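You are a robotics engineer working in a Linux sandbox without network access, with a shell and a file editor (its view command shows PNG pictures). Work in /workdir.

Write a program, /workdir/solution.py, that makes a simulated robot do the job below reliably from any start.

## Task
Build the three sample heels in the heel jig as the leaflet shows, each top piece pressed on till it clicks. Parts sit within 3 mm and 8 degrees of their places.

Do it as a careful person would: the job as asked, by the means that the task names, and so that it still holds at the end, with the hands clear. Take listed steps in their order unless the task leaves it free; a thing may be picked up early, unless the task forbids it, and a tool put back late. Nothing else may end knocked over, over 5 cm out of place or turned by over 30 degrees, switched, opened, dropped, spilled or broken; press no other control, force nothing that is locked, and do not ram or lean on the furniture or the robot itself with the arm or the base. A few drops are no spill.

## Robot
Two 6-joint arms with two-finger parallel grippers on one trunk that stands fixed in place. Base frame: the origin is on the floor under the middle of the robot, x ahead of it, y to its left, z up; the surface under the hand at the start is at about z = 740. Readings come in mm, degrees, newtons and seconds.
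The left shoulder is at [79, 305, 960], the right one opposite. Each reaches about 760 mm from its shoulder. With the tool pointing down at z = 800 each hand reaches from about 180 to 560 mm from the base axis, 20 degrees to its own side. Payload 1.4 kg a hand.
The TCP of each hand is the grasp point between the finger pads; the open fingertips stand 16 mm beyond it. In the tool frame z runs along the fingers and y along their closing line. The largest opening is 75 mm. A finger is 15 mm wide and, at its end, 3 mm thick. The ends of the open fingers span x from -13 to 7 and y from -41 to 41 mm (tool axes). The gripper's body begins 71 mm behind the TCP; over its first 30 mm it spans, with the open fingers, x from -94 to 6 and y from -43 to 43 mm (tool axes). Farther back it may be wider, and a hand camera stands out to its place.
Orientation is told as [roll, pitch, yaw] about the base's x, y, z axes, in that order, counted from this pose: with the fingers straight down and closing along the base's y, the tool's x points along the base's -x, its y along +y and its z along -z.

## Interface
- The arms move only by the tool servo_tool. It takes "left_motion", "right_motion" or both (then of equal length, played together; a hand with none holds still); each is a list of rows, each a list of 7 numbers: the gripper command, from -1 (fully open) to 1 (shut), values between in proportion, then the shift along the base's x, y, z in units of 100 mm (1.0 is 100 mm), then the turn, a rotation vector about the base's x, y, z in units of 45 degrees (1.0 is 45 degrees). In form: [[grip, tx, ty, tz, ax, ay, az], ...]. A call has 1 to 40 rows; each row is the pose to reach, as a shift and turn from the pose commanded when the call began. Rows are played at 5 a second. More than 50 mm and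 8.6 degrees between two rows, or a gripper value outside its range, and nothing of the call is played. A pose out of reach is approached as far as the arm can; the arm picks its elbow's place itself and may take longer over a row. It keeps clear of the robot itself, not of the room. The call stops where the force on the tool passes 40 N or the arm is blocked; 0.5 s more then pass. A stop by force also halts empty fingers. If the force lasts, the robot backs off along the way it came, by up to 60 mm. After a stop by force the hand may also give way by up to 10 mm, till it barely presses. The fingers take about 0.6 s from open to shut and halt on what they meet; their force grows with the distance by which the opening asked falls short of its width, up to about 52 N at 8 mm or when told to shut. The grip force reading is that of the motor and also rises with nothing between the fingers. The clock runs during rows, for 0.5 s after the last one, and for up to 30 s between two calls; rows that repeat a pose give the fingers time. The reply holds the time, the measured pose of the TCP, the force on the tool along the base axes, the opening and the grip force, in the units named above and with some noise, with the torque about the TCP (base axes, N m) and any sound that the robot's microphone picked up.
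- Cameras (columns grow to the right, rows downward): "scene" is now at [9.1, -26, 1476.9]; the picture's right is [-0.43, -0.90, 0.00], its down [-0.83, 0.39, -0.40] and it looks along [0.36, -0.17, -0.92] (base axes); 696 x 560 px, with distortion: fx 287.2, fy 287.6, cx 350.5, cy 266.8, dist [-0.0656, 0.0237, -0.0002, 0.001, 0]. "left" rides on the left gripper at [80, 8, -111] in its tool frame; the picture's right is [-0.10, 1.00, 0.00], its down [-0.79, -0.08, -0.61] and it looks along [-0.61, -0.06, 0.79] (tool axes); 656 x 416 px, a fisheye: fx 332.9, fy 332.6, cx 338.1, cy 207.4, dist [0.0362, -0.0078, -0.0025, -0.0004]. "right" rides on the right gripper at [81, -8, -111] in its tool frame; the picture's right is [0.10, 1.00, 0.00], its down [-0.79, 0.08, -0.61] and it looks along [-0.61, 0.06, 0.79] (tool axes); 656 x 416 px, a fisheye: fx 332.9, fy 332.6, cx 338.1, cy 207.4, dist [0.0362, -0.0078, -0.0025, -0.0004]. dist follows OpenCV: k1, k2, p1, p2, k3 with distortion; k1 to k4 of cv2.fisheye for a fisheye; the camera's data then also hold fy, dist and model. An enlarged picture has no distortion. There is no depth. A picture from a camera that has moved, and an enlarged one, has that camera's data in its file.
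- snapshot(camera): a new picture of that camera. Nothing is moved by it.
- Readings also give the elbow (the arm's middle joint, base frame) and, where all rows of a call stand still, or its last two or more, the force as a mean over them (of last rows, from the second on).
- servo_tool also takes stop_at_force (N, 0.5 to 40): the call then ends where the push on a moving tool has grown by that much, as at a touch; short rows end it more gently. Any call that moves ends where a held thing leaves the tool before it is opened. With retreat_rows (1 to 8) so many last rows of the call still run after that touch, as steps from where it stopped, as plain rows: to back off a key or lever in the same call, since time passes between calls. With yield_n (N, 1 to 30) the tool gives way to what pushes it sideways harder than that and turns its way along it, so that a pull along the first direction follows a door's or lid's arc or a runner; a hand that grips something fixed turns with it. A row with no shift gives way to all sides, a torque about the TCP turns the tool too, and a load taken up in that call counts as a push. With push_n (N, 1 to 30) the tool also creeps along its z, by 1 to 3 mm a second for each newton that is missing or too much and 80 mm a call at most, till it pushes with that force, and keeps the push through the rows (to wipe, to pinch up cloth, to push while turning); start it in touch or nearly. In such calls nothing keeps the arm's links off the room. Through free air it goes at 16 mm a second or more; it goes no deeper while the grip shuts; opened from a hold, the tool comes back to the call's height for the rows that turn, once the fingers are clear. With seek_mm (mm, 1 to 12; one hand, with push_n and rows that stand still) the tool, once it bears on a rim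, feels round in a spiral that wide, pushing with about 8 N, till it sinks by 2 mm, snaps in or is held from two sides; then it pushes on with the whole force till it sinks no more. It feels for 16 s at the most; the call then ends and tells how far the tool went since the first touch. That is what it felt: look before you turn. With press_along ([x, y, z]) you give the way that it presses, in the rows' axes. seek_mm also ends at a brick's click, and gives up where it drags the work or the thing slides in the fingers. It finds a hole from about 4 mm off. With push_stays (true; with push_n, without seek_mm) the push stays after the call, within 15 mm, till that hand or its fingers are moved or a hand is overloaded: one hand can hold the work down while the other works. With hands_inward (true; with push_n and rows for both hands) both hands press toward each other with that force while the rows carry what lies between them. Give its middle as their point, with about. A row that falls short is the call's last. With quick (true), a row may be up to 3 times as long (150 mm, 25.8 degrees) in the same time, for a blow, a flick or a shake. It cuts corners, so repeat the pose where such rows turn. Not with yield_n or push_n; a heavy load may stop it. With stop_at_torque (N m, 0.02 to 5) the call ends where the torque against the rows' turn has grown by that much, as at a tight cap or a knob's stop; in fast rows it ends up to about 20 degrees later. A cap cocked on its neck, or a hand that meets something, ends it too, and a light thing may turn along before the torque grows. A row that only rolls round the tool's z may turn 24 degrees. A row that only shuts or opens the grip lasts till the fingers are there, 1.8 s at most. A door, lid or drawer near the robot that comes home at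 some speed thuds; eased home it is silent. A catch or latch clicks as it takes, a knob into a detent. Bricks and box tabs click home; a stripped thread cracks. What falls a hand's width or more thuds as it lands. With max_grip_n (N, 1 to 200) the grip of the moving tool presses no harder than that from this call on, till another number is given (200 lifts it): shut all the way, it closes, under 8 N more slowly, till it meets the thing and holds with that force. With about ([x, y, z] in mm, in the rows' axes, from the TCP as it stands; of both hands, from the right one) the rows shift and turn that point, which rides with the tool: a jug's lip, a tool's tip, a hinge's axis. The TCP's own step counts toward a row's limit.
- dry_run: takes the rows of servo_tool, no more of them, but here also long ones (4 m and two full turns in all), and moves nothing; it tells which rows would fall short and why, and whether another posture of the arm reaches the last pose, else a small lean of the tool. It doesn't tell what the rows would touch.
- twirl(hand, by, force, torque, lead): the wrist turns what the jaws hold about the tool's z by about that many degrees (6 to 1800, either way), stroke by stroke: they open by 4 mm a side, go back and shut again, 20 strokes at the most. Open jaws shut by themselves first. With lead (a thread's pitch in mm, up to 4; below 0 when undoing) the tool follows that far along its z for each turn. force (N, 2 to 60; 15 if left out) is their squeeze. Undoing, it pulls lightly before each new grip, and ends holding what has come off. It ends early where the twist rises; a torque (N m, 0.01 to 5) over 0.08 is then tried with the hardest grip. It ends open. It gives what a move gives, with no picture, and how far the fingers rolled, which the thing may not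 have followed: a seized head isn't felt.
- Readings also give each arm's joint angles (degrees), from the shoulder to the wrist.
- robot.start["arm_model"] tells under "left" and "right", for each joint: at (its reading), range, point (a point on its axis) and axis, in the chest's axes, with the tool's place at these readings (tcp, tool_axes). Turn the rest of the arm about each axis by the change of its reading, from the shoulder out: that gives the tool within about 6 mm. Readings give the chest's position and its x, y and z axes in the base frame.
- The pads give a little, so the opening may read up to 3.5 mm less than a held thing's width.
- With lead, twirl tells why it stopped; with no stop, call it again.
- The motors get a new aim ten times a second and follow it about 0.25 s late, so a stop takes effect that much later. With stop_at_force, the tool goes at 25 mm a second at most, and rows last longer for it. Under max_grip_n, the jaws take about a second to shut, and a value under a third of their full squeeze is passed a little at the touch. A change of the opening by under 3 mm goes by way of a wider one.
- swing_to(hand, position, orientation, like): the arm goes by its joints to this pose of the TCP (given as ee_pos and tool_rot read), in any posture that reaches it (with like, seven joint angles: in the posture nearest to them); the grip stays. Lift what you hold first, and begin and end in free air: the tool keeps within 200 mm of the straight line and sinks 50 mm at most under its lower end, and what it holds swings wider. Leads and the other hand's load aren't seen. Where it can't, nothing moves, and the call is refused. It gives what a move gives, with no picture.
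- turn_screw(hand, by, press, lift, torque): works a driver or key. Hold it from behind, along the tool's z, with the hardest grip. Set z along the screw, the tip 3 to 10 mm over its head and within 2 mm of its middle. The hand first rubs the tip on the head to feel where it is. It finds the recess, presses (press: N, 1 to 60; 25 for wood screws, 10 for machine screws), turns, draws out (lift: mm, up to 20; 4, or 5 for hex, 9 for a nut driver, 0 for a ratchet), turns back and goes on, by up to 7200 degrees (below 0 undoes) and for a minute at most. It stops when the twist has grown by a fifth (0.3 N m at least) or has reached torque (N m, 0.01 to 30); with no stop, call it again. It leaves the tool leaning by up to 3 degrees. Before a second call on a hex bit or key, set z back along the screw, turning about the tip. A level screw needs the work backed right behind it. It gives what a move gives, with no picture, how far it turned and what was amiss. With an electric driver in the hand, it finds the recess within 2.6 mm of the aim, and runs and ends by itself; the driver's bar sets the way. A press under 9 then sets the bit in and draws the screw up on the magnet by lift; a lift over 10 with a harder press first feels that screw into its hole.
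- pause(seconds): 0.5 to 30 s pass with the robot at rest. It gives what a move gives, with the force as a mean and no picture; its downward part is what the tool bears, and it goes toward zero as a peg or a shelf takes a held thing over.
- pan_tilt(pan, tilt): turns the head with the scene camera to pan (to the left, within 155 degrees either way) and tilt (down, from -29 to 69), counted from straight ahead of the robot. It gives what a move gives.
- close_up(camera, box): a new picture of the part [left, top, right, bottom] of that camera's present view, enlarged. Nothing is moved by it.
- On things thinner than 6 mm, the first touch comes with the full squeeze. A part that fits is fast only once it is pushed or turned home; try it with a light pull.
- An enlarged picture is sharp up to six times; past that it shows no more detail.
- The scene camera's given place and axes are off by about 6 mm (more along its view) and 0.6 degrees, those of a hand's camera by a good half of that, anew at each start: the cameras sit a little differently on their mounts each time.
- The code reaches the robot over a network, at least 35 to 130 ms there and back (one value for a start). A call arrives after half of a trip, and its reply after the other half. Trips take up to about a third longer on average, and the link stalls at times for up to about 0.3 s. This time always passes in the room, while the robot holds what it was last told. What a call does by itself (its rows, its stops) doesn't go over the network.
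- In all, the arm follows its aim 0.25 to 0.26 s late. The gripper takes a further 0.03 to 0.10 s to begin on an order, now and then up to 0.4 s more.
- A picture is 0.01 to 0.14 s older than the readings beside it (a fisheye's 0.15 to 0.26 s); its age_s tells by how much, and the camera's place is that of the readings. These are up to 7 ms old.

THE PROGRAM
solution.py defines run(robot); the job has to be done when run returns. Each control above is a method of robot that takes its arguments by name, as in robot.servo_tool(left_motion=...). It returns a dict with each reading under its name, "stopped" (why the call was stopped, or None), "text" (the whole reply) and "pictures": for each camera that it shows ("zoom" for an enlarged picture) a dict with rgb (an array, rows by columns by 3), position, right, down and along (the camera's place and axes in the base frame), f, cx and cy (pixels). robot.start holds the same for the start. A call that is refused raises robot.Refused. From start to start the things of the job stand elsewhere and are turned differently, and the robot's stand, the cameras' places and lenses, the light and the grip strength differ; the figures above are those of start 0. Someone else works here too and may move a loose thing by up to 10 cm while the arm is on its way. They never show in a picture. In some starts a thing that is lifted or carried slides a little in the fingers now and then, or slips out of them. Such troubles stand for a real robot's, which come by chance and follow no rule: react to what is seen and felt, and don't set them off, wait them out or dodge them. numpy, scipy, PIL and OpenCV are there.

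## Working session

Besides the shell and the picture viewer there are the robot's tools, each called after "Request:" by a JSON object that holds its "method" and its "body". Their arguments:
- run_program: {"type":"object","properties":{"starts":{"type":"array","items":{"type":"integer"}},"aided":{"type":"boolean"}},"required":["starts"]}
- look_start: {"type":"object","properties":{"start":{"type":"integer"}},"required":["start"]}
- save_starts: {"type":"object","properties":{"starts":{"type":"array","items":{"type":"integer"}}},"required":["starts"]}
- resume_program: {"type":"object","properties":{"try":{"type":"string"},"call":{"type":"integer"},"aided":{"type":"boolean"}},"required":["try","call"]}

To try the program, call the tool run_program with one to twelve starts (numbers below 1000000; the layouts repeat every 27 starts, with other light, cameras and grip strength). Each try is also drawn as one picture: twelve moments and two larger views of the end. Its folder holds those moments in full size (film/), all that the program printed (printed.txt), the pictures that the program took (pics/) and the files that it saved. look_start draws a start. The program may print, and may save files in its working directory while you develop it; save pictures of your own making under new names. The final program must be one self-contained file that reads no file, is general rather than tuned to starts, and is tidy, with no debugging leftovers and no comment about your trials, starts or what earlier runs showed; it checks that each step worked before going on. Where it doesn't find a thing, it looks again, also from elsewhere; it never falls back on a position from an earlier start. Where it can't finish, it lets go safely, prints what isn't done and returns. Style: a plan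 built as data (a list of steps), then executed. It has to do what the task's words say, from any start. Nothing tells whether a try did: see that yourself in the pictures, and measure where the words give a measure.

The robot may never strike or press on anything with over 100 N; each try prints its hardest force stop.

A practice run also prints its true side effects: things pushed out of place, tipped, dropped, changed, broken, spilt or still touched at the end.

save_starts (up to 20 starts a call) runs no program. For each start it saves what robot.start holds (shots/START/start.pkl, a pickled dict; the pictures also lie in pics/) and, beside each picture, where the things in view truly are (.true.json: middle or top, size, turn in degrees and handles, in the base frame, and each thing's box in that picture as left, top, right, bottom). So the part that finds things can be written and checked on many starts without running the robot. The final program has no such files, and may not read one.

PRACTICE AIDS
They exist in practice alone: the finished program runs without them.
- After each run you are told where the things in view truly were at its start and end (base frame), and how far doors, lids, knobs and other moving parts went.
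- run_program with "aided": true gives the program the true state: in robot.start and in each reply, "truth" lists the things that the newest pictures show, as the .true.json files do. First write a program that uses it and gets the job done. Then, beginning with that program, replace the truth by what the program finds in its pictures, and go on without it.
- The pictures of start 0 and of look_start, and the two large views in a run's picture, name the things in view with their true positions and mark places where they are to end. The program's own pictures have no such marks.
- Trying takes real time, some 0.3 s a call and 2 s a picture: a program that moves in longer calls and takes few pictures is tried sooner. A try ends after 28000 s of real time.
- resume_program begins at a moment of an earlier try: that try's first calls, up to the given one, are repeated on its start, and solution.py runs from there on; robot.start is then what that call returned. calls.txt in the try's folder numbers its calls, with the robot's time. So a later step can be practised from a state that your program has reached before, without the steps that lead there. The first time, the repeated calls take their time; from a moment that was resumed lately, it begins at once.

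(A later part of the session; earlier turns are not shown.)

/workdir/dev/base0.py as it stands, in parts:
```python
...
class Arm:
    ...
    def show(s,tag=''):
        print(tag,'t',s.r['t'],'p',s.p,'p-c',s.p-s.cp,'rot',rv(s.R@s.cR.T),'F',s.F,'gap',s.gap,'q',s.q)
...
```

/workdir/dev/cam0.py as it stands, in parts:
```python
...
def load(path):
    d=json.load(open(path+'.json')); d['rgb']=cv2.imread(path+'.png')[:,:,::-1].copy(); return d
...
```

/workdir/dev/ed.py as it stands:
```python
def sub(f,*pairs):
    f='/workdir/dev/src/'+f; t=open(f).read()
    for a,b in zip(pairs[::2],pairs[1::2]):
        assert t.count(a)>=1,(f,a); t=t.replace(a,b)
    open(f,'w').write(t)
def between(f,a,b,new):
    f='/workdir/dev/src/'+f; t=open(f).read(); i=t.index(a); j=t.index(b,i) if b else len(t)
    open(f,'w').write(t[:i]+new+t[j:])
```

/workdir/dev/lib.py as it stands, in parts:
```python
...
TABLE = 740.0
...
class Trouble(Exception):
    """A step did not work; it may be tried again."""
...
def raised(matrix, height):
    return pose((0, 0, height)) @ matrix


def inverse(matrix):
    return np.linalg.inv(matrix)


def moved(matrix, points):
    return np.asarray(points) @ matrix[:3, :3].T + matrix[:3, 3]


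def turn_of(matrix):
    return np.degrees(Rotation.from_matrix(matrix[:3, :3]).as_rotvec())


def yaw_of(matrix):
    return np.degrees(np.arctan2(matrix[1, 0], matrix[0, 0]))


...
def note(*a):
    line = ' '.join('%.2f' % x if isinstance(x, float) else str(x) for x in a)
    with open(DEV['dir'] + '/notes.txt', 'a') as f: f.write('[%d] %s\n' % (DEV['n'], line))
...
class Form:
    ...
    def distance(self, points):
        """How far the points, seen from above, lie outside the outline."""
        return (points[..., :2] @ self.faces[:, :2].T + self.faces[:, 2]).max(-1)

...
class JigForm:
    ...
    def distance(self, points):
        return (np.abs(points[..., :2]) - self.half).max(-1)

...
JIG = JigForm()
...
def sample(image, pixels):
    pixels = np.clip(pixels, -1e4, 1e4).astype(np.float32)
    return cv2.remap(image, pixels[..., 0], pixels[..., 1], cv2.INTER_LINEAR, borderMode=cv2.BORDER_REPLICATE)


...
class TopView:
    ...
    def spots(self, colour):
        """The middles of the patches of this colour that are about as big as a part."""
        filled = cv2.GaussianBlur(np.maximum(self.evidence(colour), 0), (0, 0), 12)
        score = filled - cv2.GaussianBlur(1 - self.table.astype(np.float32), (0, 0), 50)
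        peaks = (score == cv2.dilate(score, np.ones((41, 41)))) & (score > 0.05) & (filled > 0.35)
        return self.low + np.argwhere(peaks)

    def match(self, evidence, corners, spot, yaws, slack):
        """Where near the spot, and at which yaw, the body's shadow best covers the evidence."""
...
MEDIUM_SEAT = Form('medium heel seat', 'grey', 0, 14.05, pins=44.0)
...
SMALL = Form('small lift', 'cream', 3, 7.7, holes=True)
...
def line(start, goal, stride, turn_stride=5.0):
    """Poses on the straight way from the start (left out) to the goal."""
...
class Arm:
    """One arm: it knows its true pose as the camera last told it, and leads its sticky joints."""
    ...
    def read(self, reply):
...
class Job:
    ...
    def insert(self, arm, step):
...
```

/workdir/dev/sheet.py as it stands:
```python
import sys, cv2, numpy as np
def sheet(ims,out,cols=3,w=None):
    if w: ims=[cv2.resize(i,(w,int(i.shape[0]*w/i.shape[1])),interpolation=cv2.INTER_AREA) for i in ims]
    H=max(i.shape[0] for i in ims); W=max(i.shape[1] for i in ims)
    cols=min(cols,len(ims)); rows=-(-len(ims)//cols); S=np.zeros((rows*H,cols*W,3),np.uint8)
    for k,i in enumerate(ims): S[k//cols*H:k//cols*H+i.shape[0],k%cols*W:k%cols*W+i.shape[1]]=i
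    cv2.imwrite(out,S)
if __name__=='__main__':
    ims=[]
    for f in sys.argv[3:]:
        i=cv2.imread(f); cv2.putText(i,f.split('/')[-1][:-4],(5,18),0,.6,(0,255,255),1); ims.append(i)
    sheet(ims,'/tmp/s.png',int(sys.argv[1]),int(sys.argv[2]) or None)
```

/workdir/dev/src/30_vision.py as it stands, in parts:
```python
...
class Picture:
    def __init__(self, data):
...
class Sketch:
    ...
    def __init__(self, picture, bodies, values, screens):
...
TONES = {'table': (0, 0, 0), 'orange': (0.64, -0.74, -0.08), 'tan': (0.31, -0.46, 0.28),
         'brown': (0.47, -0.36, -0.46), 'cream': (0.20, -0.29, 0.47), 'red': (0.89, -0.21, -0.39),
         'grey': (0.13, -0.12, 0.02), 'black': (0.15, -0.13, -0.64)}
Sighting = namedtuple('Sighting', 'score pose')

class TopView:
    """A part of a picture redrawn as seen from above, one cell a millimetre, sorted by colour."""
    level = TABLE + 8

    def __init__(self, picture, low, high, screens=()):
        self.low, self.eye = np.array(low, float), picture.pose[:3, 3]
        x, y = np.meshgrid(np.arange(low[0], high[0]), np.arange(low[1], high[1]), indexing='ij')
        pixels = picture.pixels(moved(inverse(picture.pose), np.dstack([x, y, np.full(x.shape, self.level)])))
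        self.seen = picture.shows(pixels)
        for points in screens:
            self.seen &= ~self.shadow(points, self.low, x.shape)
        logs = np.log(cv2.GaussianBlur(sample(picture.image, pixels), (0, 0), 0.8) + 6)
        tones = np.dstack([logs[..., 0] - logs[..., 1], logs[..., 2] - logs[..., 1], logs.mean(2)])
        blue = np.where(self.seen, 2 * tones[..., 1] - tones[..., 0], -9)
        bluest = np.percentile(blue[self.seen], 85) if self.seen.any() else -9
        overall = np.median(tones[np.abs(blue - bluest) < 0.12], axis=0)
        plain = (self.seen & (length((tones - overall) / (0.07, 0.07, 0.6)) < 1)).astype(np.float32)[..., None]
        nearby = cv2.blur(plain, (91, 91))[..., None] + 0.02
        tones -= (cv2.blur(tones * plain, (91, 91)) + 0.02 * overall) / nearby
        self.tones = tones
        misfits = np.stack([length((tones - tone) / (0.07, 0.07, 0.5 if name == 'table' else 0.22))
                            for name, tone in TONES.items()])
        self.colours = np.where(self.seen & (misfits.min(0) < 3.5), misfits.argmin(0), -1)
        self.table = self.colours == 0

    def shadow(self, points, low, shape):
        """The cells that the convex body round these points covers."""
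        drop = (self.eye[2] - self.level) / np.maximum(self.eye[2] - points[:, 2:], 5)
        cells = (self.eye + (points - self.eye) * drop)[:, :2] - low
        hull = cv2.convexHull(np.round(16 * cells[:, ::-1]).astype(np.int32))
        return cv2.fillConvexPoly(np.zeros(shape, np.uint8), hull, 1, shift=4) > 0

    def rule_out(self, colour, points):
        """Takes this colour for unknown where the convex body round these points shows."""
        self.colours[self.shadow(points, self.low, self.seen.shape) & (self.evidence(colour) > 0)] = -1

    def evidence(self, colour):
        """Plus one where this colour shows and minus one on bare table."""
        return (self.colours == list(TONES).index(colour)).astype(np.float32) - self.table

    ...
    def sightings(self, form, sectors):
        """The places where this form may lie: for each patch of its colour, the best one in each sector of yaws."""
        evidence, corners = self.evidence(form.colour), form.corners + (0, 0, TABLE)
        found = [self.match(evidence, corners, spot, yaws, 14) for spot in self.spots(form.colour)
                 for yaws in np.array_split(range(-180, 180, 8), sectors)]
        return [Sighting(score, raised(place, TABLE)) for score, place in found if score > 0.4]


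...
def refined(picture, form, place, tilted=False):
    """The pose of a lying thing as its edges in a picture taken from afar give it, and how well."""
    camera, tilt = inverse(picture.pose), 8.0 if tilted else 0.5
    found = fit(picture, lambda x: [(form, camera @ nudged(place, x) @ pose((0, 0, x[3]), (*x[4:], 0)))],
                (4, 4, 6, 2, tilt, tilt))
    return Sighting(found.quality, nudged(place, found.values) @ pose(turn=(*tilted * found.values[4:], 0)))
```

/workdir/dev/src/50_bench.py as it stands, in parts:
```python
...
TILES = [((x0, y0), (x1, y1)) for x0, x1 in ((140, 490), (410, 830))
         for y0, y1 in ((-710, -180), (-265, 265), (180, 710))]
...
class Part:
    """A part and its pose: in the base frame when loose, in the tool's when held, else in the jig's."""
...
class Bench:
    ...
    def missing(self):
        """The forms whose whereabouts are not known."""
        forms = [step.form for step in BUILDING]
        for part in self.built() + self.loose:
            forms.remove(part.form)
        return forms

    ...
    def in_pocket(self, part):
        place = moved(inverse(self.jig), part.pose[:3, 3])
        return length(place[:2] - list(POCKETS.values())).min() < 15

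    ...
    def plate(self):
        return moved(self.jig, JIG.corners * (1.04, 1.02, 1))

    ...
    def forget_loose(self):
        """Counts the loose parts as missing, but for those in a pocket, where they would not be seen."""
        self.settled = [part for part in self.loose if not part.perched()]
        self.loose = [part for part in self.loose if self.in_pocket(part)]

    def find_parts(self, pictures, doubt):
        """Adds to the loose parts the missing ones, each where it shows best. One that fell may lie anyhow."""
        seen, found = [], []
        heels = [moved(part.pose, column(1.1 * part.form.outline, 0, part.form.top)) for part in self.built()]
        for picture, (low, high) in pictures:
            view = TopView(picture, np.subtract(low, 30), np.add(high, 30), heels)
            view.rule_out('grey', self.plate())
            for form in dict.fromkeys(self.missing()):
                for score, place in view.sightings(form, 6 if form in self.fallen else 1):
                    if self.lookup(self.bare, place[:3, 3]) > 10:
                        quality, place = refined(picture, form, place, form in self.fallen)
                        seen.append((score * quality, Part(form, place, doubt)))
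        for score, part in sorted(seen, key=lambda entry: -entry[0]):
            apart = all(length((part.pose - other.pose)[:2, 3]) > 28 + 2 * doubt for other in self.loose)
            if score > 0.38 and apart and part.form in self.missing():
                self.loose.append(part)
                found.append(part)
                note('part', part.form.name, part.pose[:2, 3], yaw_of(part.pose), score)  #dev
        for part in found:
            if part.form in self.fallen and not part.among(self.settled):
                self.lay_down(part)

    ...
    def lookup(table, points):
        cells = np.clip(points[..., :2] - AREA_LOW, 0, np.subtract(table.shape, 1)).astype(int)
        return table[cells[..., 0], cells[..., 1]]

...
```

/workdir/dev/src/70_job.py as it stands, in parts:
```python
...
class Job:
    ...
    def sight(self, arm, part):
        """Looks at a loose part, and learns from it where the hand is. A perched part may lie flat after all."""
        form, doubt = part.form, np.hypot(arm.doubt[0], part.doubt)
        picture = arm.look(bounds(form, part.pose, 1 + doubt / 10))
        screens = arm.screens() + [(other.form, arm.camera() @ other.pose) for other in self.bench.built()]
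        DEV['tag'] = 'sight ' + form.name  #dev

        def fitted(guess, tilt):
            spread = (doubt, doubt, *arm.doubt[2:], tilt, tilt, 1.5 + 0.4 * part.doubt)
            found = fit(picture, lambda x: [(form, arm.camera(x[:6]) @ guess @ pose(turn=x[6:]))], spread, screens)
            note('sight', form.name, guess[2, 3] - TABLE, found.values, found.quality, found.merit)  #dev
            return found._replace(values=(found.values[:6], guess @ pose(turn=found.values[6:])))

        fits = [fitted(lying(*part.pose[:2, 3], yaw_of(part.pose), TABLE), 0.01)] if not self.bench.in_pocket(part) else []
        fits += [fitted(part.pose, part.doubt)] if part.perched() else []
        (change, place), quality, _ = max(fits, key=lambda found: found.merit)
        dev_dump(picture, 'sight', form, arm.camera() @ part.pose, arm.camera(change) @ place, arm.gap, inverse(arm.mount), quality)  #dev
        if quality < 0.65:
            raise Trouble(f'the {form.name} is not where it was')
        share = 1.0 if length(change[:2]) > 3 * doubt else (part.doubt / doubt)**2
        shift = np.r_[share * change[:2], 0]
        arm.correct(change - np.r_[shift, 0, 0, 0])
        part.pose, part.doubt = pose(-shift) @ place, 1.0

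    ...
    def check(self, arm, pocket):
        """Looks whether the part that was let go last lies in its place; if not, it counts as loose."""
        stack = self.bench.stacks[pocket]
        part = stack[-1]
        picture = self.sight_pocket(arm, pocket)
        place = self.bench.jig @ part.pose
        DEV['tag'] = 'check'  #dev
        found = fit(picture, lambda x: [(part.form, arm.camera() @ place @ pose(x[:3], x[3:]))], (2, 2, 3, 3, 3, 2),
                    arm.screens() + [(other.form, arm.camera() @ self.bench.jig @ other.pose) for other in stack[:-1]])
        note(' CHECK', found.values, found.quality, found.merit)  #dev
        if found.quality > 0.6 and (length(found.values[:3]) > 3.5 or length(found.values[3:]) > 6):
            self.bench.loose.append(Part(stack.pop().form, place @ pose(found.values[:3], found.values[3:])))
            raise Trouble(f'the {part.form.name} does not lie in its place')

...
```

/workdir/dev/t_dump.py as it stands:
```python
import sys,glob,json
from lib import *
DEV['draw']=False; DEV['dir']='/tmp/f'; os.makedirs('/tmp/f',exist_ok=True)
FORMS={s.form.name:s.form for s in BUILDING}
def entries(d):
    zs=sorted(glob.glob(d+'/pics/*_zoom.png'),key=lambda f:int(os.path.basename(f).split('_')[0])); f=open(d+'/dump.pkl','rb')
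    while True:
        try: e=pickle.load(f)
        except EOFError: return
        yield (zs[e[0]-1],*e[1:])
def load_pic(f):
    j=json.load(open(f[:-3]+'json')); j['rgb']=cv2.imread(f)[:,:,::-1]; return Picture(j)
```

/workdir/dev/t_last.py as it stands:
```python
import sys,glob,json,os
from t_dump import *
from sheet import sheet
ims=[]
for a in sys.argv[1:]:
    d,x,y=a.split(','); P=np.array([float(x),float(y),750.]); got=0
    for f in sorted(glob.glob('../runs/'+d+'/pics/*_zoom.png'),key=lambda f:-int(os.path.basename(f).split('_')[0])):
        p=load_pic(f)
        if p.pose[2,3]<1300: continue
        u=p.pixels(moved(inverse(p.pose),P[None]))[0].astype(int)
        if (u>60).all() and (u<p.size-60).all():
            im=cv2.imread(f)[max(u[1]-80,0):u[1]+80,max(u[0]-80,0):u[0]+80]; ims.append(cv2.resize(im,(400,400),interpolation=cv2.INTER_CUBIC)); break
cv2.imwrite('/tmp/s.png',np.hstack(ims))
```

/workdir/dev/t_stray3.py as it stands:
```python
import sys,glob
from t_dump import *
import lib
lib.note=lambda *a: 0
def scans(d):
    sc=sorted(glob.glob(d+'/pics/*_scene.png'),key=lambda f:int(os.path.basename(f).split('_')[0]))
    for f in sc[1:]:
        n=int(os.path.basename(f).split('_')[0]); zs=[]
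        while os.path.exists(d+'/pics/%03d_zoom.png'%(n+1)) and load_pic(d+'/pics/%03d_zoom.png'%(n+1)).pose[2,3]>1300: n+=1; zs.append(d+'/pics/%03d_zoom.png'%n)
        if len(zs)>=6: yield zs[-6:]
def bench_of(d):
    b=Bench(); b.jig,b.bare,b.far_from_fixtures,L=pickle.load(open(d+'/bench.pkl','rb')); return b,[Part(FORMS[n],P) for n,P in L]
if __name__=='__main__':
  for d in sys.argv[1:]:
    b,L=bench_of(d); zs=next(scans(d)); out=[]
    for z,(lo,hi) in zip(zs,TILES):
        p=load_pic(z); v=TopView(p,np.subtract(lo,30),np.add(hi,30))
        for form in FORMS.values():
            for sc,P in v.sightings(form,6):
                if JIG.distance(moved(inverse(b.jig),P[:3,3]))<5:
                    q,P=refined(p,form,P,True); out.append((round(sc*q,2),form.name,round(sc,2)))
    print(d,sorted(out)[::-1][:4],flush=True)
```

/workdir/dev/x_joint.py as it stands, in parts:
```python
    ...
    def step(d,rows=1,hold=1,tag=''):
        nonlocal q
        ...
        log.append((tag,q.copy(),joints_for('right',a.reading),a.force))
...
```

```bash
cd /workdir/dev; python3 - <<'E'
import sys; sys.path.insert(0,'/workdir/dev')
from ed import *
sub('30_vision.py','''        self.tones = tones
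''','')
between('30_vision.py','    def rule_out(self','    def evidence(self','')
between('30_vision.py','''        self.colours = np.where(self.seen & (misfits''','    def shadow(self','''        self.colours = np.where(self.seen & (misfits.min(0) < 3.5), misfits.argmin(0), -1)
        if plate is not None:
            light_grey = (self.evidence_of('grey')) & (tones[..., 2] > PLATE_BRIGHTNESS)
            self.colours[light_grey & self.shadow(plate, self.low, x.shape)] = 0
        self.table = self.colours == 0

''')
sub('30_vision.py',"(self.evidence_of('grey'))","(self.colours == list(TONES).index('grey'))",'def __init__(self, picture, low, high, screens=()):','def __init__(self, picture, low, high, screens=(), plate=None):',
"Sighting = namedtuple","PLATE_BRIGHTNESS = 0.17\nSighting = namedtuple",
'''one cell a millimetre, sorted by colour."""''','''one cell a millimetre, sorted by colour.

    The jig's plate, which is a lighter grey than any part, counts as table if its corners are given.
    """''')
sub('50_bench.py','''heels)
            view.rule_out('grey', self.plate())
''','''heels, self.plate())
''')
E
python3 build.py lib; cat > t_tone2.py <<'E'
from t_stray3 import *
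for d in sys.argv[1:]:
    b,L=bench_of(d); res=[]
    for k,zs in enumerate(scans(d)):
        out=[]
        if k>5: break
        for z,(lo,hi) in zip(zs,TILES):
            if abs(lo[1])>300 or lo[1]>100: continue
            p=load_pic(z); v=TopView(p,np.subtract(lo,30),np.add(hi,30),(),b.plate())
            for form in (MEDIUM_SEAT,SMALL):
                for sc,P in v.sightings(form,1):
                    loc=moved(inverse(b.jig),P[:3,3])
                    if JIG.distance(loc)<5:
                        q,P=refined(p,form,P,True); out.append('%.2f(%.2f) %s y%d'%(sc*q,sc,form.name[:3],loc[1]))
        res.append(sorted(out)[::-1][:1])
    print(d[-11:],*res,flush=True)
E
(python3 t_tone2.py ../runs/032_start* ../runs/031_start* ../runs/035_start* > /tmp/a.txt &  python3 t_tone2.py ../runs/036_start* ../runs/037_start* ../runs/028_start* > /tmp/b.txt; wait); cat /tmp/a.txt /tmp/b.txt
```

```text
1743 lines
032_start45 ['0.25(0.43) sma y56'] ['0.25(0.43) sma y42']
032_start46 ['0.24(0.41) med y116']
032_start54 ['0.17(0.41) sma y123'] ['0.14(0.40) sma y123'] ['0.16(0.40) sma y123']
032_start55 []
032_start56 [] []
032_start57 []
031_start35 ['0.24(0.44) med y119'] ['0.25(0.46) med y119']
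031_start37 []
031_start38 [] ['0.64(0.72) sma y-7']
031_start40 [] [] [] ['0.65(0.69) sma y-2']
031_start41 ['0.26(0.50) med y115']
031_start44 [] [] [] [] ['0.51(0.63) sma y0']
035_start20 ['0.21(0.45) med y111'] ['0.20(0.43) med y109'] ['0.21(0.42) med y41'] [] [] []
035_start22 ['0.22(0.54) sma y88'] ['0.23(0.51) sma y88'] ['0.23(0.55) sma y88'] [] ['0.35(0.53) med y-7'] ['0.36(0.53) med y-7']
/035_start3 [] [] [] [] [] []
/035_start9 [] [] [] [] [] ['0.46(0.69) med y-4']
036_start12 ['0.25(0.44) sma y87'] ['0.41(0.62) med y-3'] [] [] ['0.51(0.64) sma y-7'] ['0.54(0.66) sma y-8']
036_start23 ['0.19(0.42) sma y116'] [] ['0.34(0.66) med y3'] ['0.38(0.66) med y4'] ['0.37(0.66) med y2'] ['0.34(0.66) med y4']
036_start25 [] [] [] [] [] []
/036_start9 [] ['0.65(0.69) med y-3'] ['0.61(0.68) med y-3'] [] [] []
037_start12 ['0.24(0.42) sma y87'] ['0.52(0.62) med y-1'] [] [] ['0.47(0.64) sma y-8'] ['0.47(0.64) sma y-8']
037_start21 ['0.22(0.44) sma y50'] ['0.33(0.59) med y0'] [] [] ['0.50(0.62) sma y4'] ['0.50(0.63) sma y-86']
037_start23 ['0.17(0.41) sma y119'] [] [] ['0.40(0.67) med y3'] ['0.37(0.66) med y3'] []
037_start25 [] [] [] [] ['0.51(0.64) med y-1'] ['0.55(0.65) med y-1']
028_start15 ['0.31(0.59) sma y0'] ['0.39(0.65) sma y0'] ['0.32(0.65) sma y0']
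028_start16 ['0.18(0.41) sma y51']
028_start31 [] [] ['0.22(0.41) med y119']
028_start39 [] ['0.59(0.69) sma y-7']
028_start42 ['0.26(0.46) sma y55'] []
028_start43 ['0.44(0.74) sma y-84']
```

```bash
cd /workdir/dev; python3 - <<'E'
import sys; sys.path.insert(0,'/workdir/dev')
from ed import *
between('50_bench.py','''            for form in dict.fromkeys(self.missing()):''','''        for score, part in sorted(seen''','''            for form in dict.fromkeys(self.missing()):
                fell = form in self.fallen
                for score, place in view.sightings(form, 6 if fell else 1):
                    off_plate = JIG.distance(moved(inverse(self.jig), place[:3, 3])) > 0
                    if self.lookup(self.bare, place[:3, 3]) > 10 and (off_plate or fell):
                        quality, place = refined(picture, form, place, fell)
                        seen.append((score * quality, Part(form, place, doubt)))
''')
sub('50_bench.py','''        """Counts the loose parts as missing, but for those in a pocket, where they would not be seen."""''',
'''        """Counts the loose parts as missing, but for those known to be in a pocket, where they hardly show."""''',
'if self.in_pocket(part)]','if self.in_pocket(part) and part.doubt < 5]')
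sub('70_job.py','''        if quality < 0.65:
            raise Trouble(f'the {form.name} is not where''','''        if quality < 0.65:
            part.doubt += 2
            raise Trouble(f'the {form.name} is not where''',
'''            raise Trouble(f'the {part.form.name} does not lie in its place')''','''            self.bench.fallen.add(part.form)
            raise Trouble(f'the {part.form.name} does not lie in its place')''')
E
cat > x_slip.py <<'E'
# practice only: opens the fingers at some moment of a carry, to exercise the recovery
X = {'left': 0, 'rng': None}
TROUBLES_A_STEP, MOVES_A_STEP = 9, 24
PLAN = PLAN[:4]
_play, _travel, _carry = Arm.play, Arm.travel, Job.carry_out
def travel(self, goal, bench):
    X['now'] = bool(self.load) and X['left'] > 0 and X['rng'].random() < 0.8
    _travel(self, goal, bench)
def play(self, aims, **options):
    if not X.get('now'): return _play(self, aims, **options)
    X['now'] = False; X['left'] -= 1
    poses = [self.aim]
    for aim in aims: poses += line(poses[-1], aim, 48, 8.3)
    k = min(int(len(poses) * X['rng'].uniform(0.35, 1.05)), len(poses) - 2, 37)
    chunk = poses[1:k + 4]; self.opening = min(self.gap + 14, 75)
    rows = [[1 if n < k - 1 else 1 - 2 * self.opening / 75, *((aim - self.aim)[:3, 3] / 100), *(turn_of(aim @ inverse(self.aim)) / 45)] for n, aim in enumerate(chunk)]
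    self.read(self.robot.servo_tool(**{f'{self.side}_motion': np.array(rows).tolist()}))
    self.aim, self.parked = self.reading if self.reply['stopped'] else chunk[-1], False
    note('@@ DROP', self.load.form.name, k, len(poses), (poses[k] @ self.load.pose)[:3, 3])
    raise Lost('dropped on purpose')
class Lost(BaseException): pass
def travel2(self, goal, bench):
    try: travel(self, goal, bench)
    except Lost as e: raise Trouble(str(e))
def carry_out(self, step):
    if X['rng'] is None: X['rng'] = np.random.default_rng(int(abs(self.robot.start['left_ee_pos'][0]) * 10))
    X['left'] = 0 if step.action == 'fetch' else 3
    return _carry(self, step)
Arm.play, Arm.travel, Job.carry_out = play, travel2, carry_out
E
python3 build.py x_slip.py
```

```text
1778 lines
```

Request:
{"method": "run_program", "body": {"starts": [1,6,10,13,18]}}

```text
start 1: the program ran to its end; ended at 863 s after 420 calls; force stops 0; side effects: none; picture: runs/038_start1/film.png
truly, at the start (base frame, mm): low heel seat middle [634.0, 84.0, 758.0], turned -7.0 degrees; large lift middle [647.0, 538.0, 744.0], turned -56.0 degrees; middling lift middle [627.0, 300.0, 744.0], turned -5.0 degrees; medium heel seat middle [369.0, 221.0, 762.0], turned -157.0 degrees; large lift middle [535.0, -107.0, 744.0], turned 134.0 degrees; middling lift middle [652.0, 394.0, 744.0], turned -113.0 degrees; small lift middle [435.0, 319.0, 744.0], turned -46.0 degrees; high heel seat middle [302.0, -178.0, 766.0], turned -5.0 degrees; large lift middle [342.0, 322.0, 744.0], turned 115.0 degrees; middling lift middle [525.0, -245.0, 744.0], turned -37.0 degrees; small lift middle [623.0, -10.0, 744.0], turned 8.0 degrees; tiny lift middle [405.0, 496.0, 744.0], turned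 137.0 degrees; top piece middle [420.0, -96.0, 744.0], turned -96.0 degrees; top piece middle [369.0, 10.0, 744.0], turned 12.0 degrees; top piece middle [395.0, 121.0, 744.0], turned -46.0 degrees
truly, at the end (base frame, mm): low heel seat middle [546.0, 174.0, 763.0], turned 133.0 degrees; large lift middle [647.0, 538.0, 744.0], turned -56.0 degrees; middling lift middle [627.0, 300.0, 744.0], turned -5.0 degrees; medium heel seat middle [369.0, 221.0, 762.0], turned -157.0 degrees; large lift middle [535.0, -107.0, 744.0], turned 134.0 degrees; middling lift middle [652.0, 394.0, 744.0], turned -113.0 degrees; small lift middle [435.0, 319.0, 744.0], turned -46.0 degrees; high heel seat middle [302.0, -178.0, 766.0], turned -5.0 degrees; large lift middle [342.0, 322.0, 744.0], turned 115.0 degrees; middling lift middle [525.0, -245.0, 744.0], turned -37.0 degrees; small lift middle [329.0, -80.0, 744.0], turned 122.0 degrees; tiny lift middle [405.0, 496.0, 744.0], turned 137.0 degrees; top piece middle [420.0, -96.0, 744.0], turned -96.0 degrees; top piece middle [369.0, 10.0, 744.0], turned 12.0 degrees; top piece middle [395.0, 121.0, 744.0], turned -46.0 degrees
Trouble: dropped on purpose.
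Trouble: dropped on purpose.
Trouble: the low heel seat was not found.
Trouble: the low heel seat was not found.
Trouble: the low heel seat was not found.
Trouble: the low heel seat was not found.
Trouble: the low heel seat was not found.
Trouble: the low heel seat was not found.
Trouble: the low heel seat was not found.
Not done: the low heel seat of the LOW heel.
Not done: the medium heel seat of the MEDIUM heel.
Not done: the high heel seat of the HIGH heel.

start 6: the program ran to its end; ended at 538 s after 267 calls; force stops 0; side effects: none; picture: runs/038_start6/film.png
truly, at the start (base frame, mm): low heel seat middle [269.0, 74.0, 758.0], turned 155.0 degrees; large lift middle [365.0, 103.0, 744.0], turned -65.0 degrees; middling lift middle [417.0, 385.0, 744.0], turned 93.0 degrees; medium heel seat middle [342.0, -125.0, 762.0], turned -16.0 degrees; large lift middle [597.0, -162.0, 744.0], turned -144.0 degrees; middling lift middle [315.0, 214.0, 744.0], turned 111.0 degrees; small lift middle [618.0, 253.0, 744.0], turned -16.0 degrees; high heel seat middle [281.0, -411.0, 766.0], turned -136.0 degrees; large lift middle [255.0, -27.0, 744.0], turned 137.0 degrees; middling lift middle [360.0, -237.0, 744.0], turned -15.0 degrees; small lift middle [505.0, -422.0, 744.0], turned 162.0 degrees; tiny lift middle [604.0, 36.0, 744.0], turned 131.0 degrees; top piece middle [478.0, -261.0, 744.0], turned 170.0 degrees; top piece middle [362.0, 22.0, 744.0], turned 79.0 degrees; top piece middle [512.0, 253.0, 744.0], turned -127.0 degrees
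truly, at the end (base frame, mm): low heel seat middle [473.0, 45.0, 766.0], turned -90.0 degrees; large lift middle [365.0, 103.0, 744.0], turned -65.0 degrees; middling lift middle [417.0, 385.0, 744.0], turned 93.0 degrees; medium heel seat middle [474.0, -40.0, 770.0], turned -90.0 degrees; large lift middle [562.0, -527.0, 744.0], turned -150.0 degrees; middling lift middle [315.0, 214.0, 744.0], turned 111.0 degrees; small lift middle [618.0, 253.0, 744.0], turned -16.0 degrees; high heel seat middle [473.0, -126.0, 774.0], turned -90.0 degrees; large lift middle [255.0, -27.0, 744.0], turned 137.0 degrees; middling lift middle [360.0, -237.0, 744.0], turned -15.0 degrees; small lift middle [505.0, -422.0, 744.0], turned 162.0 degrees; tiny lift middle [403.0, -546.0, 744.0], turned 135.0 degrees; top piece middle [478.0, -261.0, 744.0], turned 170.0 degrees; top piece middle [362.0, 22.0, 744.0], turned 79.0 degrees; top piece middle [512.0, 253.0, 744.0], turned -127.0 degrees
Trouble: dropped on purpose.
Trouble: dropped on purpose.
Trouble: dropped on purpose.
Trouble: dropped on purpose.
Trouble: dropped on purpose.
Trouble: dropped on purpose.
Trouble: dropped on purpose.
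The three heels are built.

start 10: the program ran to its end; ended at 423 s after 195 calls; force stops 0; side effects: none; picture: runs/038_start10/film.png
truly, at the start (base frame, mm): low heel seat middle [394.0, 262.0, 758.0], turned 140.0 degrees; large lift middle [536.0, 221.0, 744.0], turned 67.0 degrees; middling lift middle [517.0, 393.0, 744.0], turned 58.0 degrees; medium heel seat middle [304.0, -366.0, 762.0], turned 2.0 degrees; large lift middle [611.0, -29.0, 744.0], turned -49.0 degrees; middling lift middle [283.0, 131.0, 744.0], turned -52.0 degrees; small lift middle [280.0, 287.0, 744.0], turned 124.0 degrees; high heel seat middle [386.0, -250.0, 766.0], turned -170.0 degrees; large lift middle [345.0, -84.0, 744.0], turned -120.0 degrees; middling lift middle [473.0, -260.0, 744.0], turned 82.0 degrees; small lift middle [269.0, -268.0, 744.0], turned -60.0 degrees; tiny lift middle [626.0, 103.0, 744.0], turned -24.0 degrees; top piece middle [597.0, -197.0, 744.0], turned -142.0 degrees; top piece middle [340.0, 14.0, 744.0], turned 85.0 degrees; top piece middle [373.0, 147.0, 744.0], turned 19.0 degrees
truly, at the end (base frame, mm): low heel seat middle [473.0, 45.0, 766.0], turned -90.0 degrees; large lift middle [536.0, 221.0, 744.0], turned 67.0 degrees; middling lift middle [517.0, 393.0, 744.0], turned 58.0 degrees; medium heel seat middle [473.0, -40.0, 770.0], turned -90.0 degrees; large lift middle [589.0, -303.0, 744.0], turned -104.0 degrees; middling lift middle [283.0, 131.0, 744.0], turned -52.0 degrees; small lift middle [280.0, 287.0, 744.0], turned 124.0 degrees; high heel seat middle [474.0, -125.0, 774.0], turned -90.0 degrees; large lift middle [345.0, -84.0, 744.0], turned -120.0 degrees; middling lift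 middle [473.0, -260.0, 744.0], turned 82.0 degrees; small lift middle [269.0, -268.0, 744.0], turned -60.0 degrees; tiny lift middle [434.0, 473.0, 744.0], turned -45.0 degrees; top piece middle [526.0, -461.0, 744.0], turned -179.0 degrees; top piece middle [340.0, 14.0, 744.0], turned 85.0 degrees; top piece middle [373.0, 147.0, 744.0], turned 19.0 degrees
Trouble: dropped on purpose.
Trouble: dropped on purpose.
Trouble: dropped on purpose.
Trouble: dropped on purpose.
The three heels are built.

start 13: the program ran to its end; ended at 915 s after 496 calls; force stops 0; side effects: none; picture: runs/038_start13/film.png
truly, at the start (base frame, mm): low heel seat middle [342.0, 110.0, 758.0], turned -42.0 degrees; large lift middle [529.0, 289.0, 744.0], turned 39.0 degrees; middling lift middle [403.0, 298.0, 744.0], turned 66.0 degrees; medium heel seat middle [288.0, -160.0, 762.0], turned 35.0 degrees; large lift middle [507.0, -343.0, 744.0], turned 98.0 degrees; middling lift middle [703.0, 361.0, 744.0], turned 54.0 degrees; small lift middle [316.0, -13.0, 744.0], turned 20.0 degrees; high heel seat middle [385.0, -287.0, 766.0], turned 42.0 degrees; large lift middle [495.0, -238.0, 744.0], turned 51.0 degrees; middling lift middle [499.0, -498.0, 744.0], turned 155.0 degrees; small lift middle [406.0, -51.0, 744.0], turned 70.0 degrees; tiny lift middle [332.0, 201.0, 744.0], turned -45.0 degrees; top piece middle [591.0, -290.0, 744.0], turned 114.0 degrees; top piece middle [644.0, -167.0, 744.0], turned -48.0 degrees; top piece middle [608.0, 64.0, 744.0], turned -69.0 degrees
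truly, at the end (base frame, mm): low heel seat middle [523.0, 46.0, 766.0], turned -89.0 degrees; large lift middle [529.0, 289.0, 744.0], turned 39.0 degrees; middling lift middle [403.0, 298.0, 744.0], turned 66.0 degrees; medium heel seat middle [460.0, -69.0, 771.0], turned -84.0 degrees; large lift middle [507.0, -343.0, 744.0], turned 98.0 degrees; middling lift middle [703.0, 361.0, 744.0], turned 54.0 degrees; small lift middle [316.0, -13.0, 744.0], turned 20.0 degrees; high heel seat middle [385.0, -287.0, 766.0], turned 42.0 degrees; large lift middle [495.0, -238.0, 744.0], turned 51.0 degrees; middling lift middle [499.0, -498.0, 744.0], turned 155.0 degrees; small lift middle [405.0, -50.0, 744.0], turned 71.0 degrees; tiny lift middle [332.0, 201.0, 744.0], turned -45.0 degrees; top piece middle [591.0, -290.0, 744.0], turned 114.0 degrees; top piece middle [340.0, -466.0, 744.0], turned -61.0 degrees; top piece middle [405.0, -545.0, 744.0], turned -180.0 degrees
Trouble: the fingers did not get down to the orange top piece.
Trouble: dropped on purpose.
Trouble: the medium heel seat was not found.
Trouble: the medium heel seat was not found.
Trouble: the medium heel seat was not found.
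Trouble: the medium heel seat was not found.
Trouble: the medium heel seat was not found.
Trouble: the medium heel seat was not found.
Trouble: the medium heel seat was not found.
Trouble: the medium heel seat was not found.
Not done: the medium heel seat of the MEDIUM heel.
Not done: the high heel seat of the HIGH heel.

start 18: the program ran to its end; ended at 899 s after 464 calls; force stops 0; side effects: none; picture: runs/038_start18/film.png
truly, at the start (base frame, mm): low heel seat middle [348.0, 307.0, 758.0], turned -74.0 degrees; large lift middle [640.0, 331.0, 744.0], turned -106.0 degrees; middling lift middle [651.0, 111.0, 744.0], turned 177.0 degrees; medium heel seat middle [291.0, -143.0, 762.0], turned -179.0 degrees; large lift middle [645.0, 5.0, 744.0], turned 1.0 degrees; middling lift middle [506.0, 408.0, 744.0], turned 26.0 degrees; small lift middle [380.0, 71.0, 744.0], turned 80.0 degrees; high heel seat middle [617.0, -309.0, 766.0], turned 2.0 degrees; large lift middle [388.0, -71.0, 744.0], turned -102.0 degrees; middling lift middle [494.0, -298.0, 744.0], turned 120.0 degrees; small lift middle [361.0, -209.0, 744.0], turned -10.0 degrees; tiny lift middle [395.0, 400.0, 744.0], turned -31.0 degrees; top piece middle [501.0, -425.0, 744.0], turned 82.0 degrees; top piece middle [639.0, -74.0, 744.0], turned 179.0 degrees; top piece middle [306.0, 200.0, 744.0], turned -56.0 degrees
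truly, at the end (base frame, mm): low heel seat middle [523.0, 95.0, 766.0], turned -90.0 degrees; large lift middle [640.0, 331.0, 744.0], turned -106.0 degrees; middling lift middle [410.0, 540.0, 744.0], turned -104.0 degrees; medium heel seat middle [492.0, 11.0, 775.0], turned -89.0 degrees; large lift middle [500.0, 277.0, 744.0], turned -44.0 degrees; middling lift middle [506.0, 408.0, 744.0], turned 26.0 degrees; small lift middle [380.0, 71.0, 744.0], turned 80.0 degrees; high heel seat middle [617.0, -309.0, 766.0], turned 2.0 degrees; large lift middle [387.0, -74.0, 744.0], turned -100.0 degrees; middling lift middle [494.0, -298.0, 744.0], turned 120.0 degrees; small lift middle [361.0, -209.0, 744.0], turned -10.0 degrees; tiny lift middle [395.0, 400.0, 744.0], turned -31.0 degrees; top piece middle [501.0, -425.0, 744.0], turned 82.0 degrees; top piece middle [345.0, -495.0, 744.0], turned -151.0 degrees; top piece middle [306.0, 200.0, 744.0], turned -56.0 degrees
Trouble: the low heel seat is not where it was.
Trouble: dropped on purpose.
Trouble: dropped on purpose.
Trouble: dropped on purpose.
Trouble: the medium heel seat was not found.
Trouble: the medium heel seat was not found.
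Trouble: the medium heel seat was not found.
Trouble: the medium heel seat was not found.
Trouble: the medium heel seat was not found.
Trouble: the medium heel seat was not found.
Not done: the medium heel seat of the MEDIUM heel.
Not done: the high heel seat of the HIGH heel.
```

```bash
cd /workdir/dev; for s in 1 6 10 13 18; do echo == $s; grep -E "@@|PERCH" ../runs/038_start$s/notes.txt | cut -c1-120 | tail -14; done; python3 t_last.py 038_start1,546,174 038_start13,460,-69 038_start18,492,11
```

```text
== 1
[17] @@ DROP low heel seat 21 23 [521.58 192.39 775.58]
[23] PERCHED low heel seat [535.19 186.45 746.35] [ 0.2   0.53 -0.  ]
[25] @@ DROP low heel seat 17 21 [509.33 197.78 803.95]
== 6
[17] @@ DROP low heel seat 13 34 [313.55  61.73 821.95]
[23] PERCHED low heel seat [299.6   83.39 741.3 ] [-0.13  2.06  0.  ]
[26] @@ DROP low heel seat 14 31 [351.73  58.01 818.82]
[47] PERCHED low heel seat [318.56  78.62 746.  ] [ 9.78 -3.26  0.28]
[49] @@ DROP low heel seat 14 26 [390.02  47.24 825.5 ]
[55] PERCHED low heel seat [375.44  64.84 748.71] [-0.73  0.    0.  ]
[65] @@ DROP medium heel seat 27 29 [457.95 -34.29 780.23]
[71] PERCHED medium heel seat [466.84 -28.95 748.06] [ 3.53 -1.2   0.04]
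[79] @@ DROP high heel seat 20 28 [ 470.28 -166.25  818.17]
[85] PERCHED high heel seat [ 458.9  -191.89  754.  ] [10.59  0.38 -0.04]
[87] @@ DROP high heel seat 8 16 [ 468.83 -172.48  807.07]
[93] PERCHED high heel seat [ 457.72 -198.45  748.73] [-0.34  0.04  0.  ]
[95] @@ DROP high heel seat 7 17 [ 468.87 -205.14  828.02]
[101] PERCHED high heel seat [ 449.96 -191.72  754.14] [10.6   0.85 -0.08]
== 10
[21] @@ DROP low heel seat 37 43 [314.51 446.64 820.22]
[27] PERCHED low heel seat [308.32 439.88 740.41] [-0.44  0.54  0.  ]
[35] @@ DROP medium heel seat 18 42 [ 381.8  -308.37  828.66]
[41] PERCHED medium heel seat [ 372.68 -331.01  742.66] [-4.26  2.23  0.08]
[51] @@ DROP high heel seat 23 25 [ 458.5  -125.3   773.36]
[57] PERCHED high heel seat [ 456.78 -130.85  747.82] [ 0.52  2.86 -0.01]
[59] @@ DROP high heel seat 6 18 [ 459.28 -124.14  832.53]
[65] PERCHED high heel seat [ 450.76 -127.83  748.24] [ 1.03 -4.4   0.04]
== 13
[34] @@ DROP medium heel seat 32 40 [491.93 -56.97 810.72]
== 18
[47] @@ DROP medium heel seat 10 28 [ 311.86 -119.81  809.58]
[53] PERCHED medium heel seat [ 293.31 -137.29  740.2 ] [ 0.09 -0.38  0.  ]
[55] @@ DROP medium heel seat 20 27 [480.18  -0.29 811.05]
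[61] PERCHED medium heel seat [393.37 -27.81 744.42] [-8.97 -0.73 -0.06]
[63] @@ DROP medium heel seat 20 22 [489.17  21.11 777.14]
```

View /tmp/s.png

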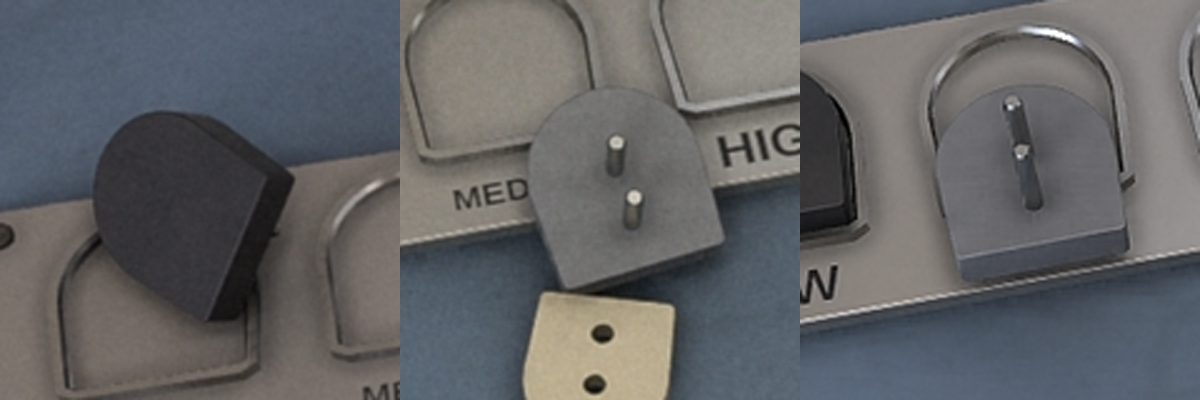

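```bash
cd /workdir/dev; cat > t_tone3.py <<'E'
from t_stray3 import *
ims=[]
pal=np.array([[120,80,40],[0,120,255],[90,170,220],[20,50,100],[200,240,255],[0,0,200],[140,140,140],[10,10,10],[255,0,255]],np.uint8)
for d in sys.argv[1:]:
    b,L=bench_of(d); S=list(scans(d))
    for zs in S[-3:]:
        for z,(lo,hi) in zip(zs,TILES):
            if abs(lo[1])>300 or lo[1]>100 or lo[0]<300: continue
            p=load_pic(z); v=TopView(p,np.subtract(lo,30),np.add(hi,30),(),b.plate()); ims.append(pal[v.colours][:220][::-1,::-1].copy())
            ev=v.evidence('grey'); 
            for spot in v.spots('grey'):
                if JIG.distance(moved(inverse(b.jig),np.r_[spot,746]))<25:
                    R=[]
                    for yaws in np.array_split(range(-180,180,8),6):
                        sc,P=v.match(ev,MEDIUM_SEAT.corners+(0,0,TABLE),spot,yaws,14); q,P2=refined(p,MEDIUM_SEAT,raised(P,TABLE),True); R.append('%.2f*%.2f@%d'%(sc,q,yaw_of(P2)))
                    print(d[-7:],spot,*R)
from sheet import sheet
sheet(ims,'/tmp/s.png',3)
E
python3 t_tone3.py ../runs/038_start13 ../runs/038_start18
```

```text
start13 [452. -78.] 0.33*0.55@-132 0.32*0.53@-93 0.34*0.60@-22 0.33*0.50@63 0.31*0.61@120 0.35*0.48@129
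start13 [556. -42.] 0.01*0.49@-127 0.01*0.52@-116 0.00*0.52@-42 -0.00*0.54@37 -0.00*0.45@110 -0.00*0.42@114
start13 [454. -76.] 0.29*0.53@-132 0.28*0.56@-101 0.31*0.58@-14 0.29*0.49@56 0.28*0.53@116 0.32*0.56@130
start13 [561. -43.] -0.01*0.49@-129 -0.01*0.48@-115 -0.02*0.45@-42 -0.02*0.47@37 -0.02*0.53@108 -0.02*0.52@122
start13 [450. -78.] 0.35*0.56@-158 0.36*0.58@-92 0.37*0.51@-17 0.36*0.52@59 0.35*0.53@69 0.37*0.58@151
start13 [ 468. -131.] 0.00*0.48@-153 0.00*0.58@-64 0.03*0.61@-24 0.00*0.58@59 0.02*0.62@115 0.03*0.59@129
start13 [470.  38.] 0.16*0.66@-174 0.20*0.57@-86 0.19*0.63@2 0.17*0.62@5 0.19*0.61@93 0.16*0.56@170
start13 [553. -44.] 0.02*0.53@-128 0.02*0.52@-105 0.01*0.44@-37 0.01*0.47@36 0.02*0.56@112 0.02*0.53@129
start18 [517.  -9.] 0.44*0.56@-126 0.44*0.53@-116 0.47*0.55@-33 0.46*0.60@25 0.40*0.55@109 0.40*0.62@146
start18 [519.  -7.] 0.44*0.57@-127 0.44*0.51@-114 0.47*0.49@-34 0.46*0.70@23 0.40*0.52@114 0.39*0.62@130
start18 [517. -10.] 0.45*0.55@-119 0.44*0.50@-119 0.47*0.49@-40 0.47*0.68@21 0.42*0.53@112 0.44*0.51@120
start18 [558. 130.] 0.15*0.44@-158 0.15*0.43@-64 0.15*0.38@-57 0.10*0.46@44 0.10*0.50@81 0.14*0.54@179
```

View /tmp/s.png

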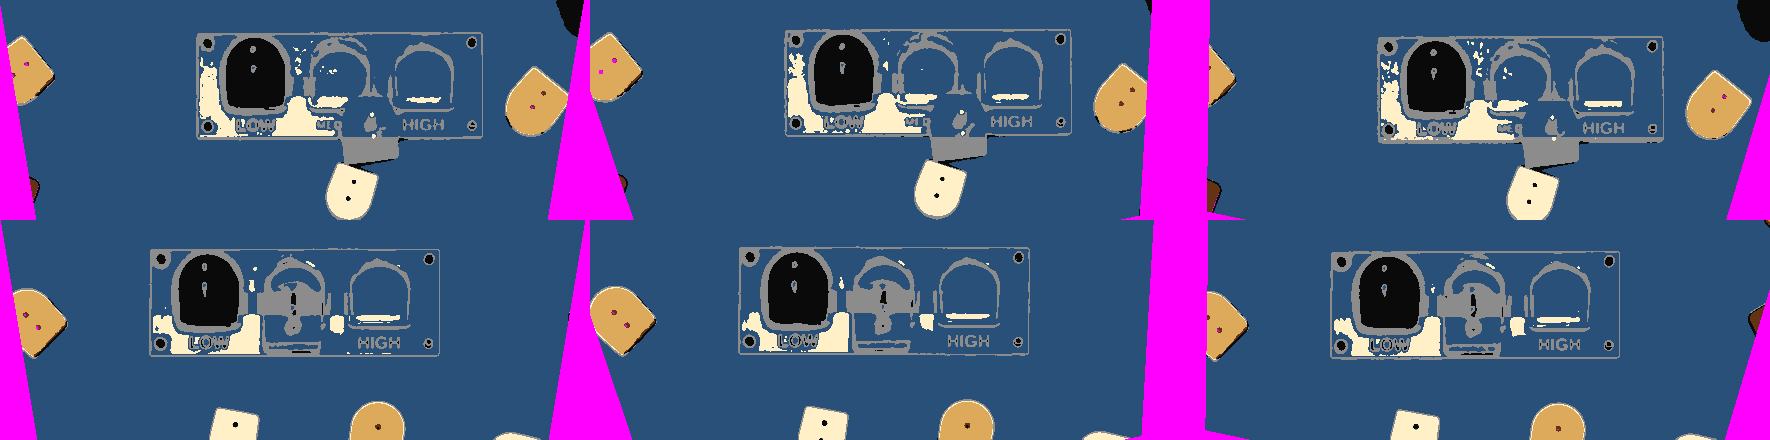

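```bash
cd /workdir/dev; cat > t_tone4.py <<'E'
from t_stray3 import *
ims=[]
for d,k in (('038_start13',-1),('038_start18',-1),('038_start6',4),('036_start23',2),('028_start43',0),('035_start22',4),('036_start9',-1),('031_start41',0)):
    d='../runs/'+d; b,L=bench_of(d); zs=list(scans(d))[k]
    p=load_pic(zs[4] if b.jig[0,3]>460 else zs[1]); low=(b.jig[:2,3]-(90,170)).astype(int); v=TopView(p,low,low+(180,340))
    x, y = np.meshgrid(np.arange(low[0], low[0]+180), np.arange(low[1], low[1]+340), indexing='ij')
    pixels = p.pixels(moved(inverse(p.pose), np.dstack([x, y, np.full(x.shape, v.level)])))
    logs = np.log(cv2.GaussianBlur(sample(p.image, pixels), (0, 0), 0.8) + 6)
    tones = np.dstack([logs[..., 0] - logs[..., 1], logs[..., 2] - logs[..., 1], logs.mean(2)])
    m=v.shadow(b.plate(),v.low,x.shape)&v.seen; t=tones-np.median(tones[m],0)
    blue=2*t[...,1]-t[...,0]
    row=[np.clip(128+f*500,0,255).astype(np.uint8)[::-1,::-1] for f in (blue,-.5*t[...,2])]+[255*(blue-.4*t[...,2]>0.1).astype(np.uint8)[::-1,::-1]]
    ims.append(np.hstack(row))
cv2.imwrite('/tmp/s.png',np.vstack(ims))
E
python3 t_tone4.py
```

```text
(no output)
```

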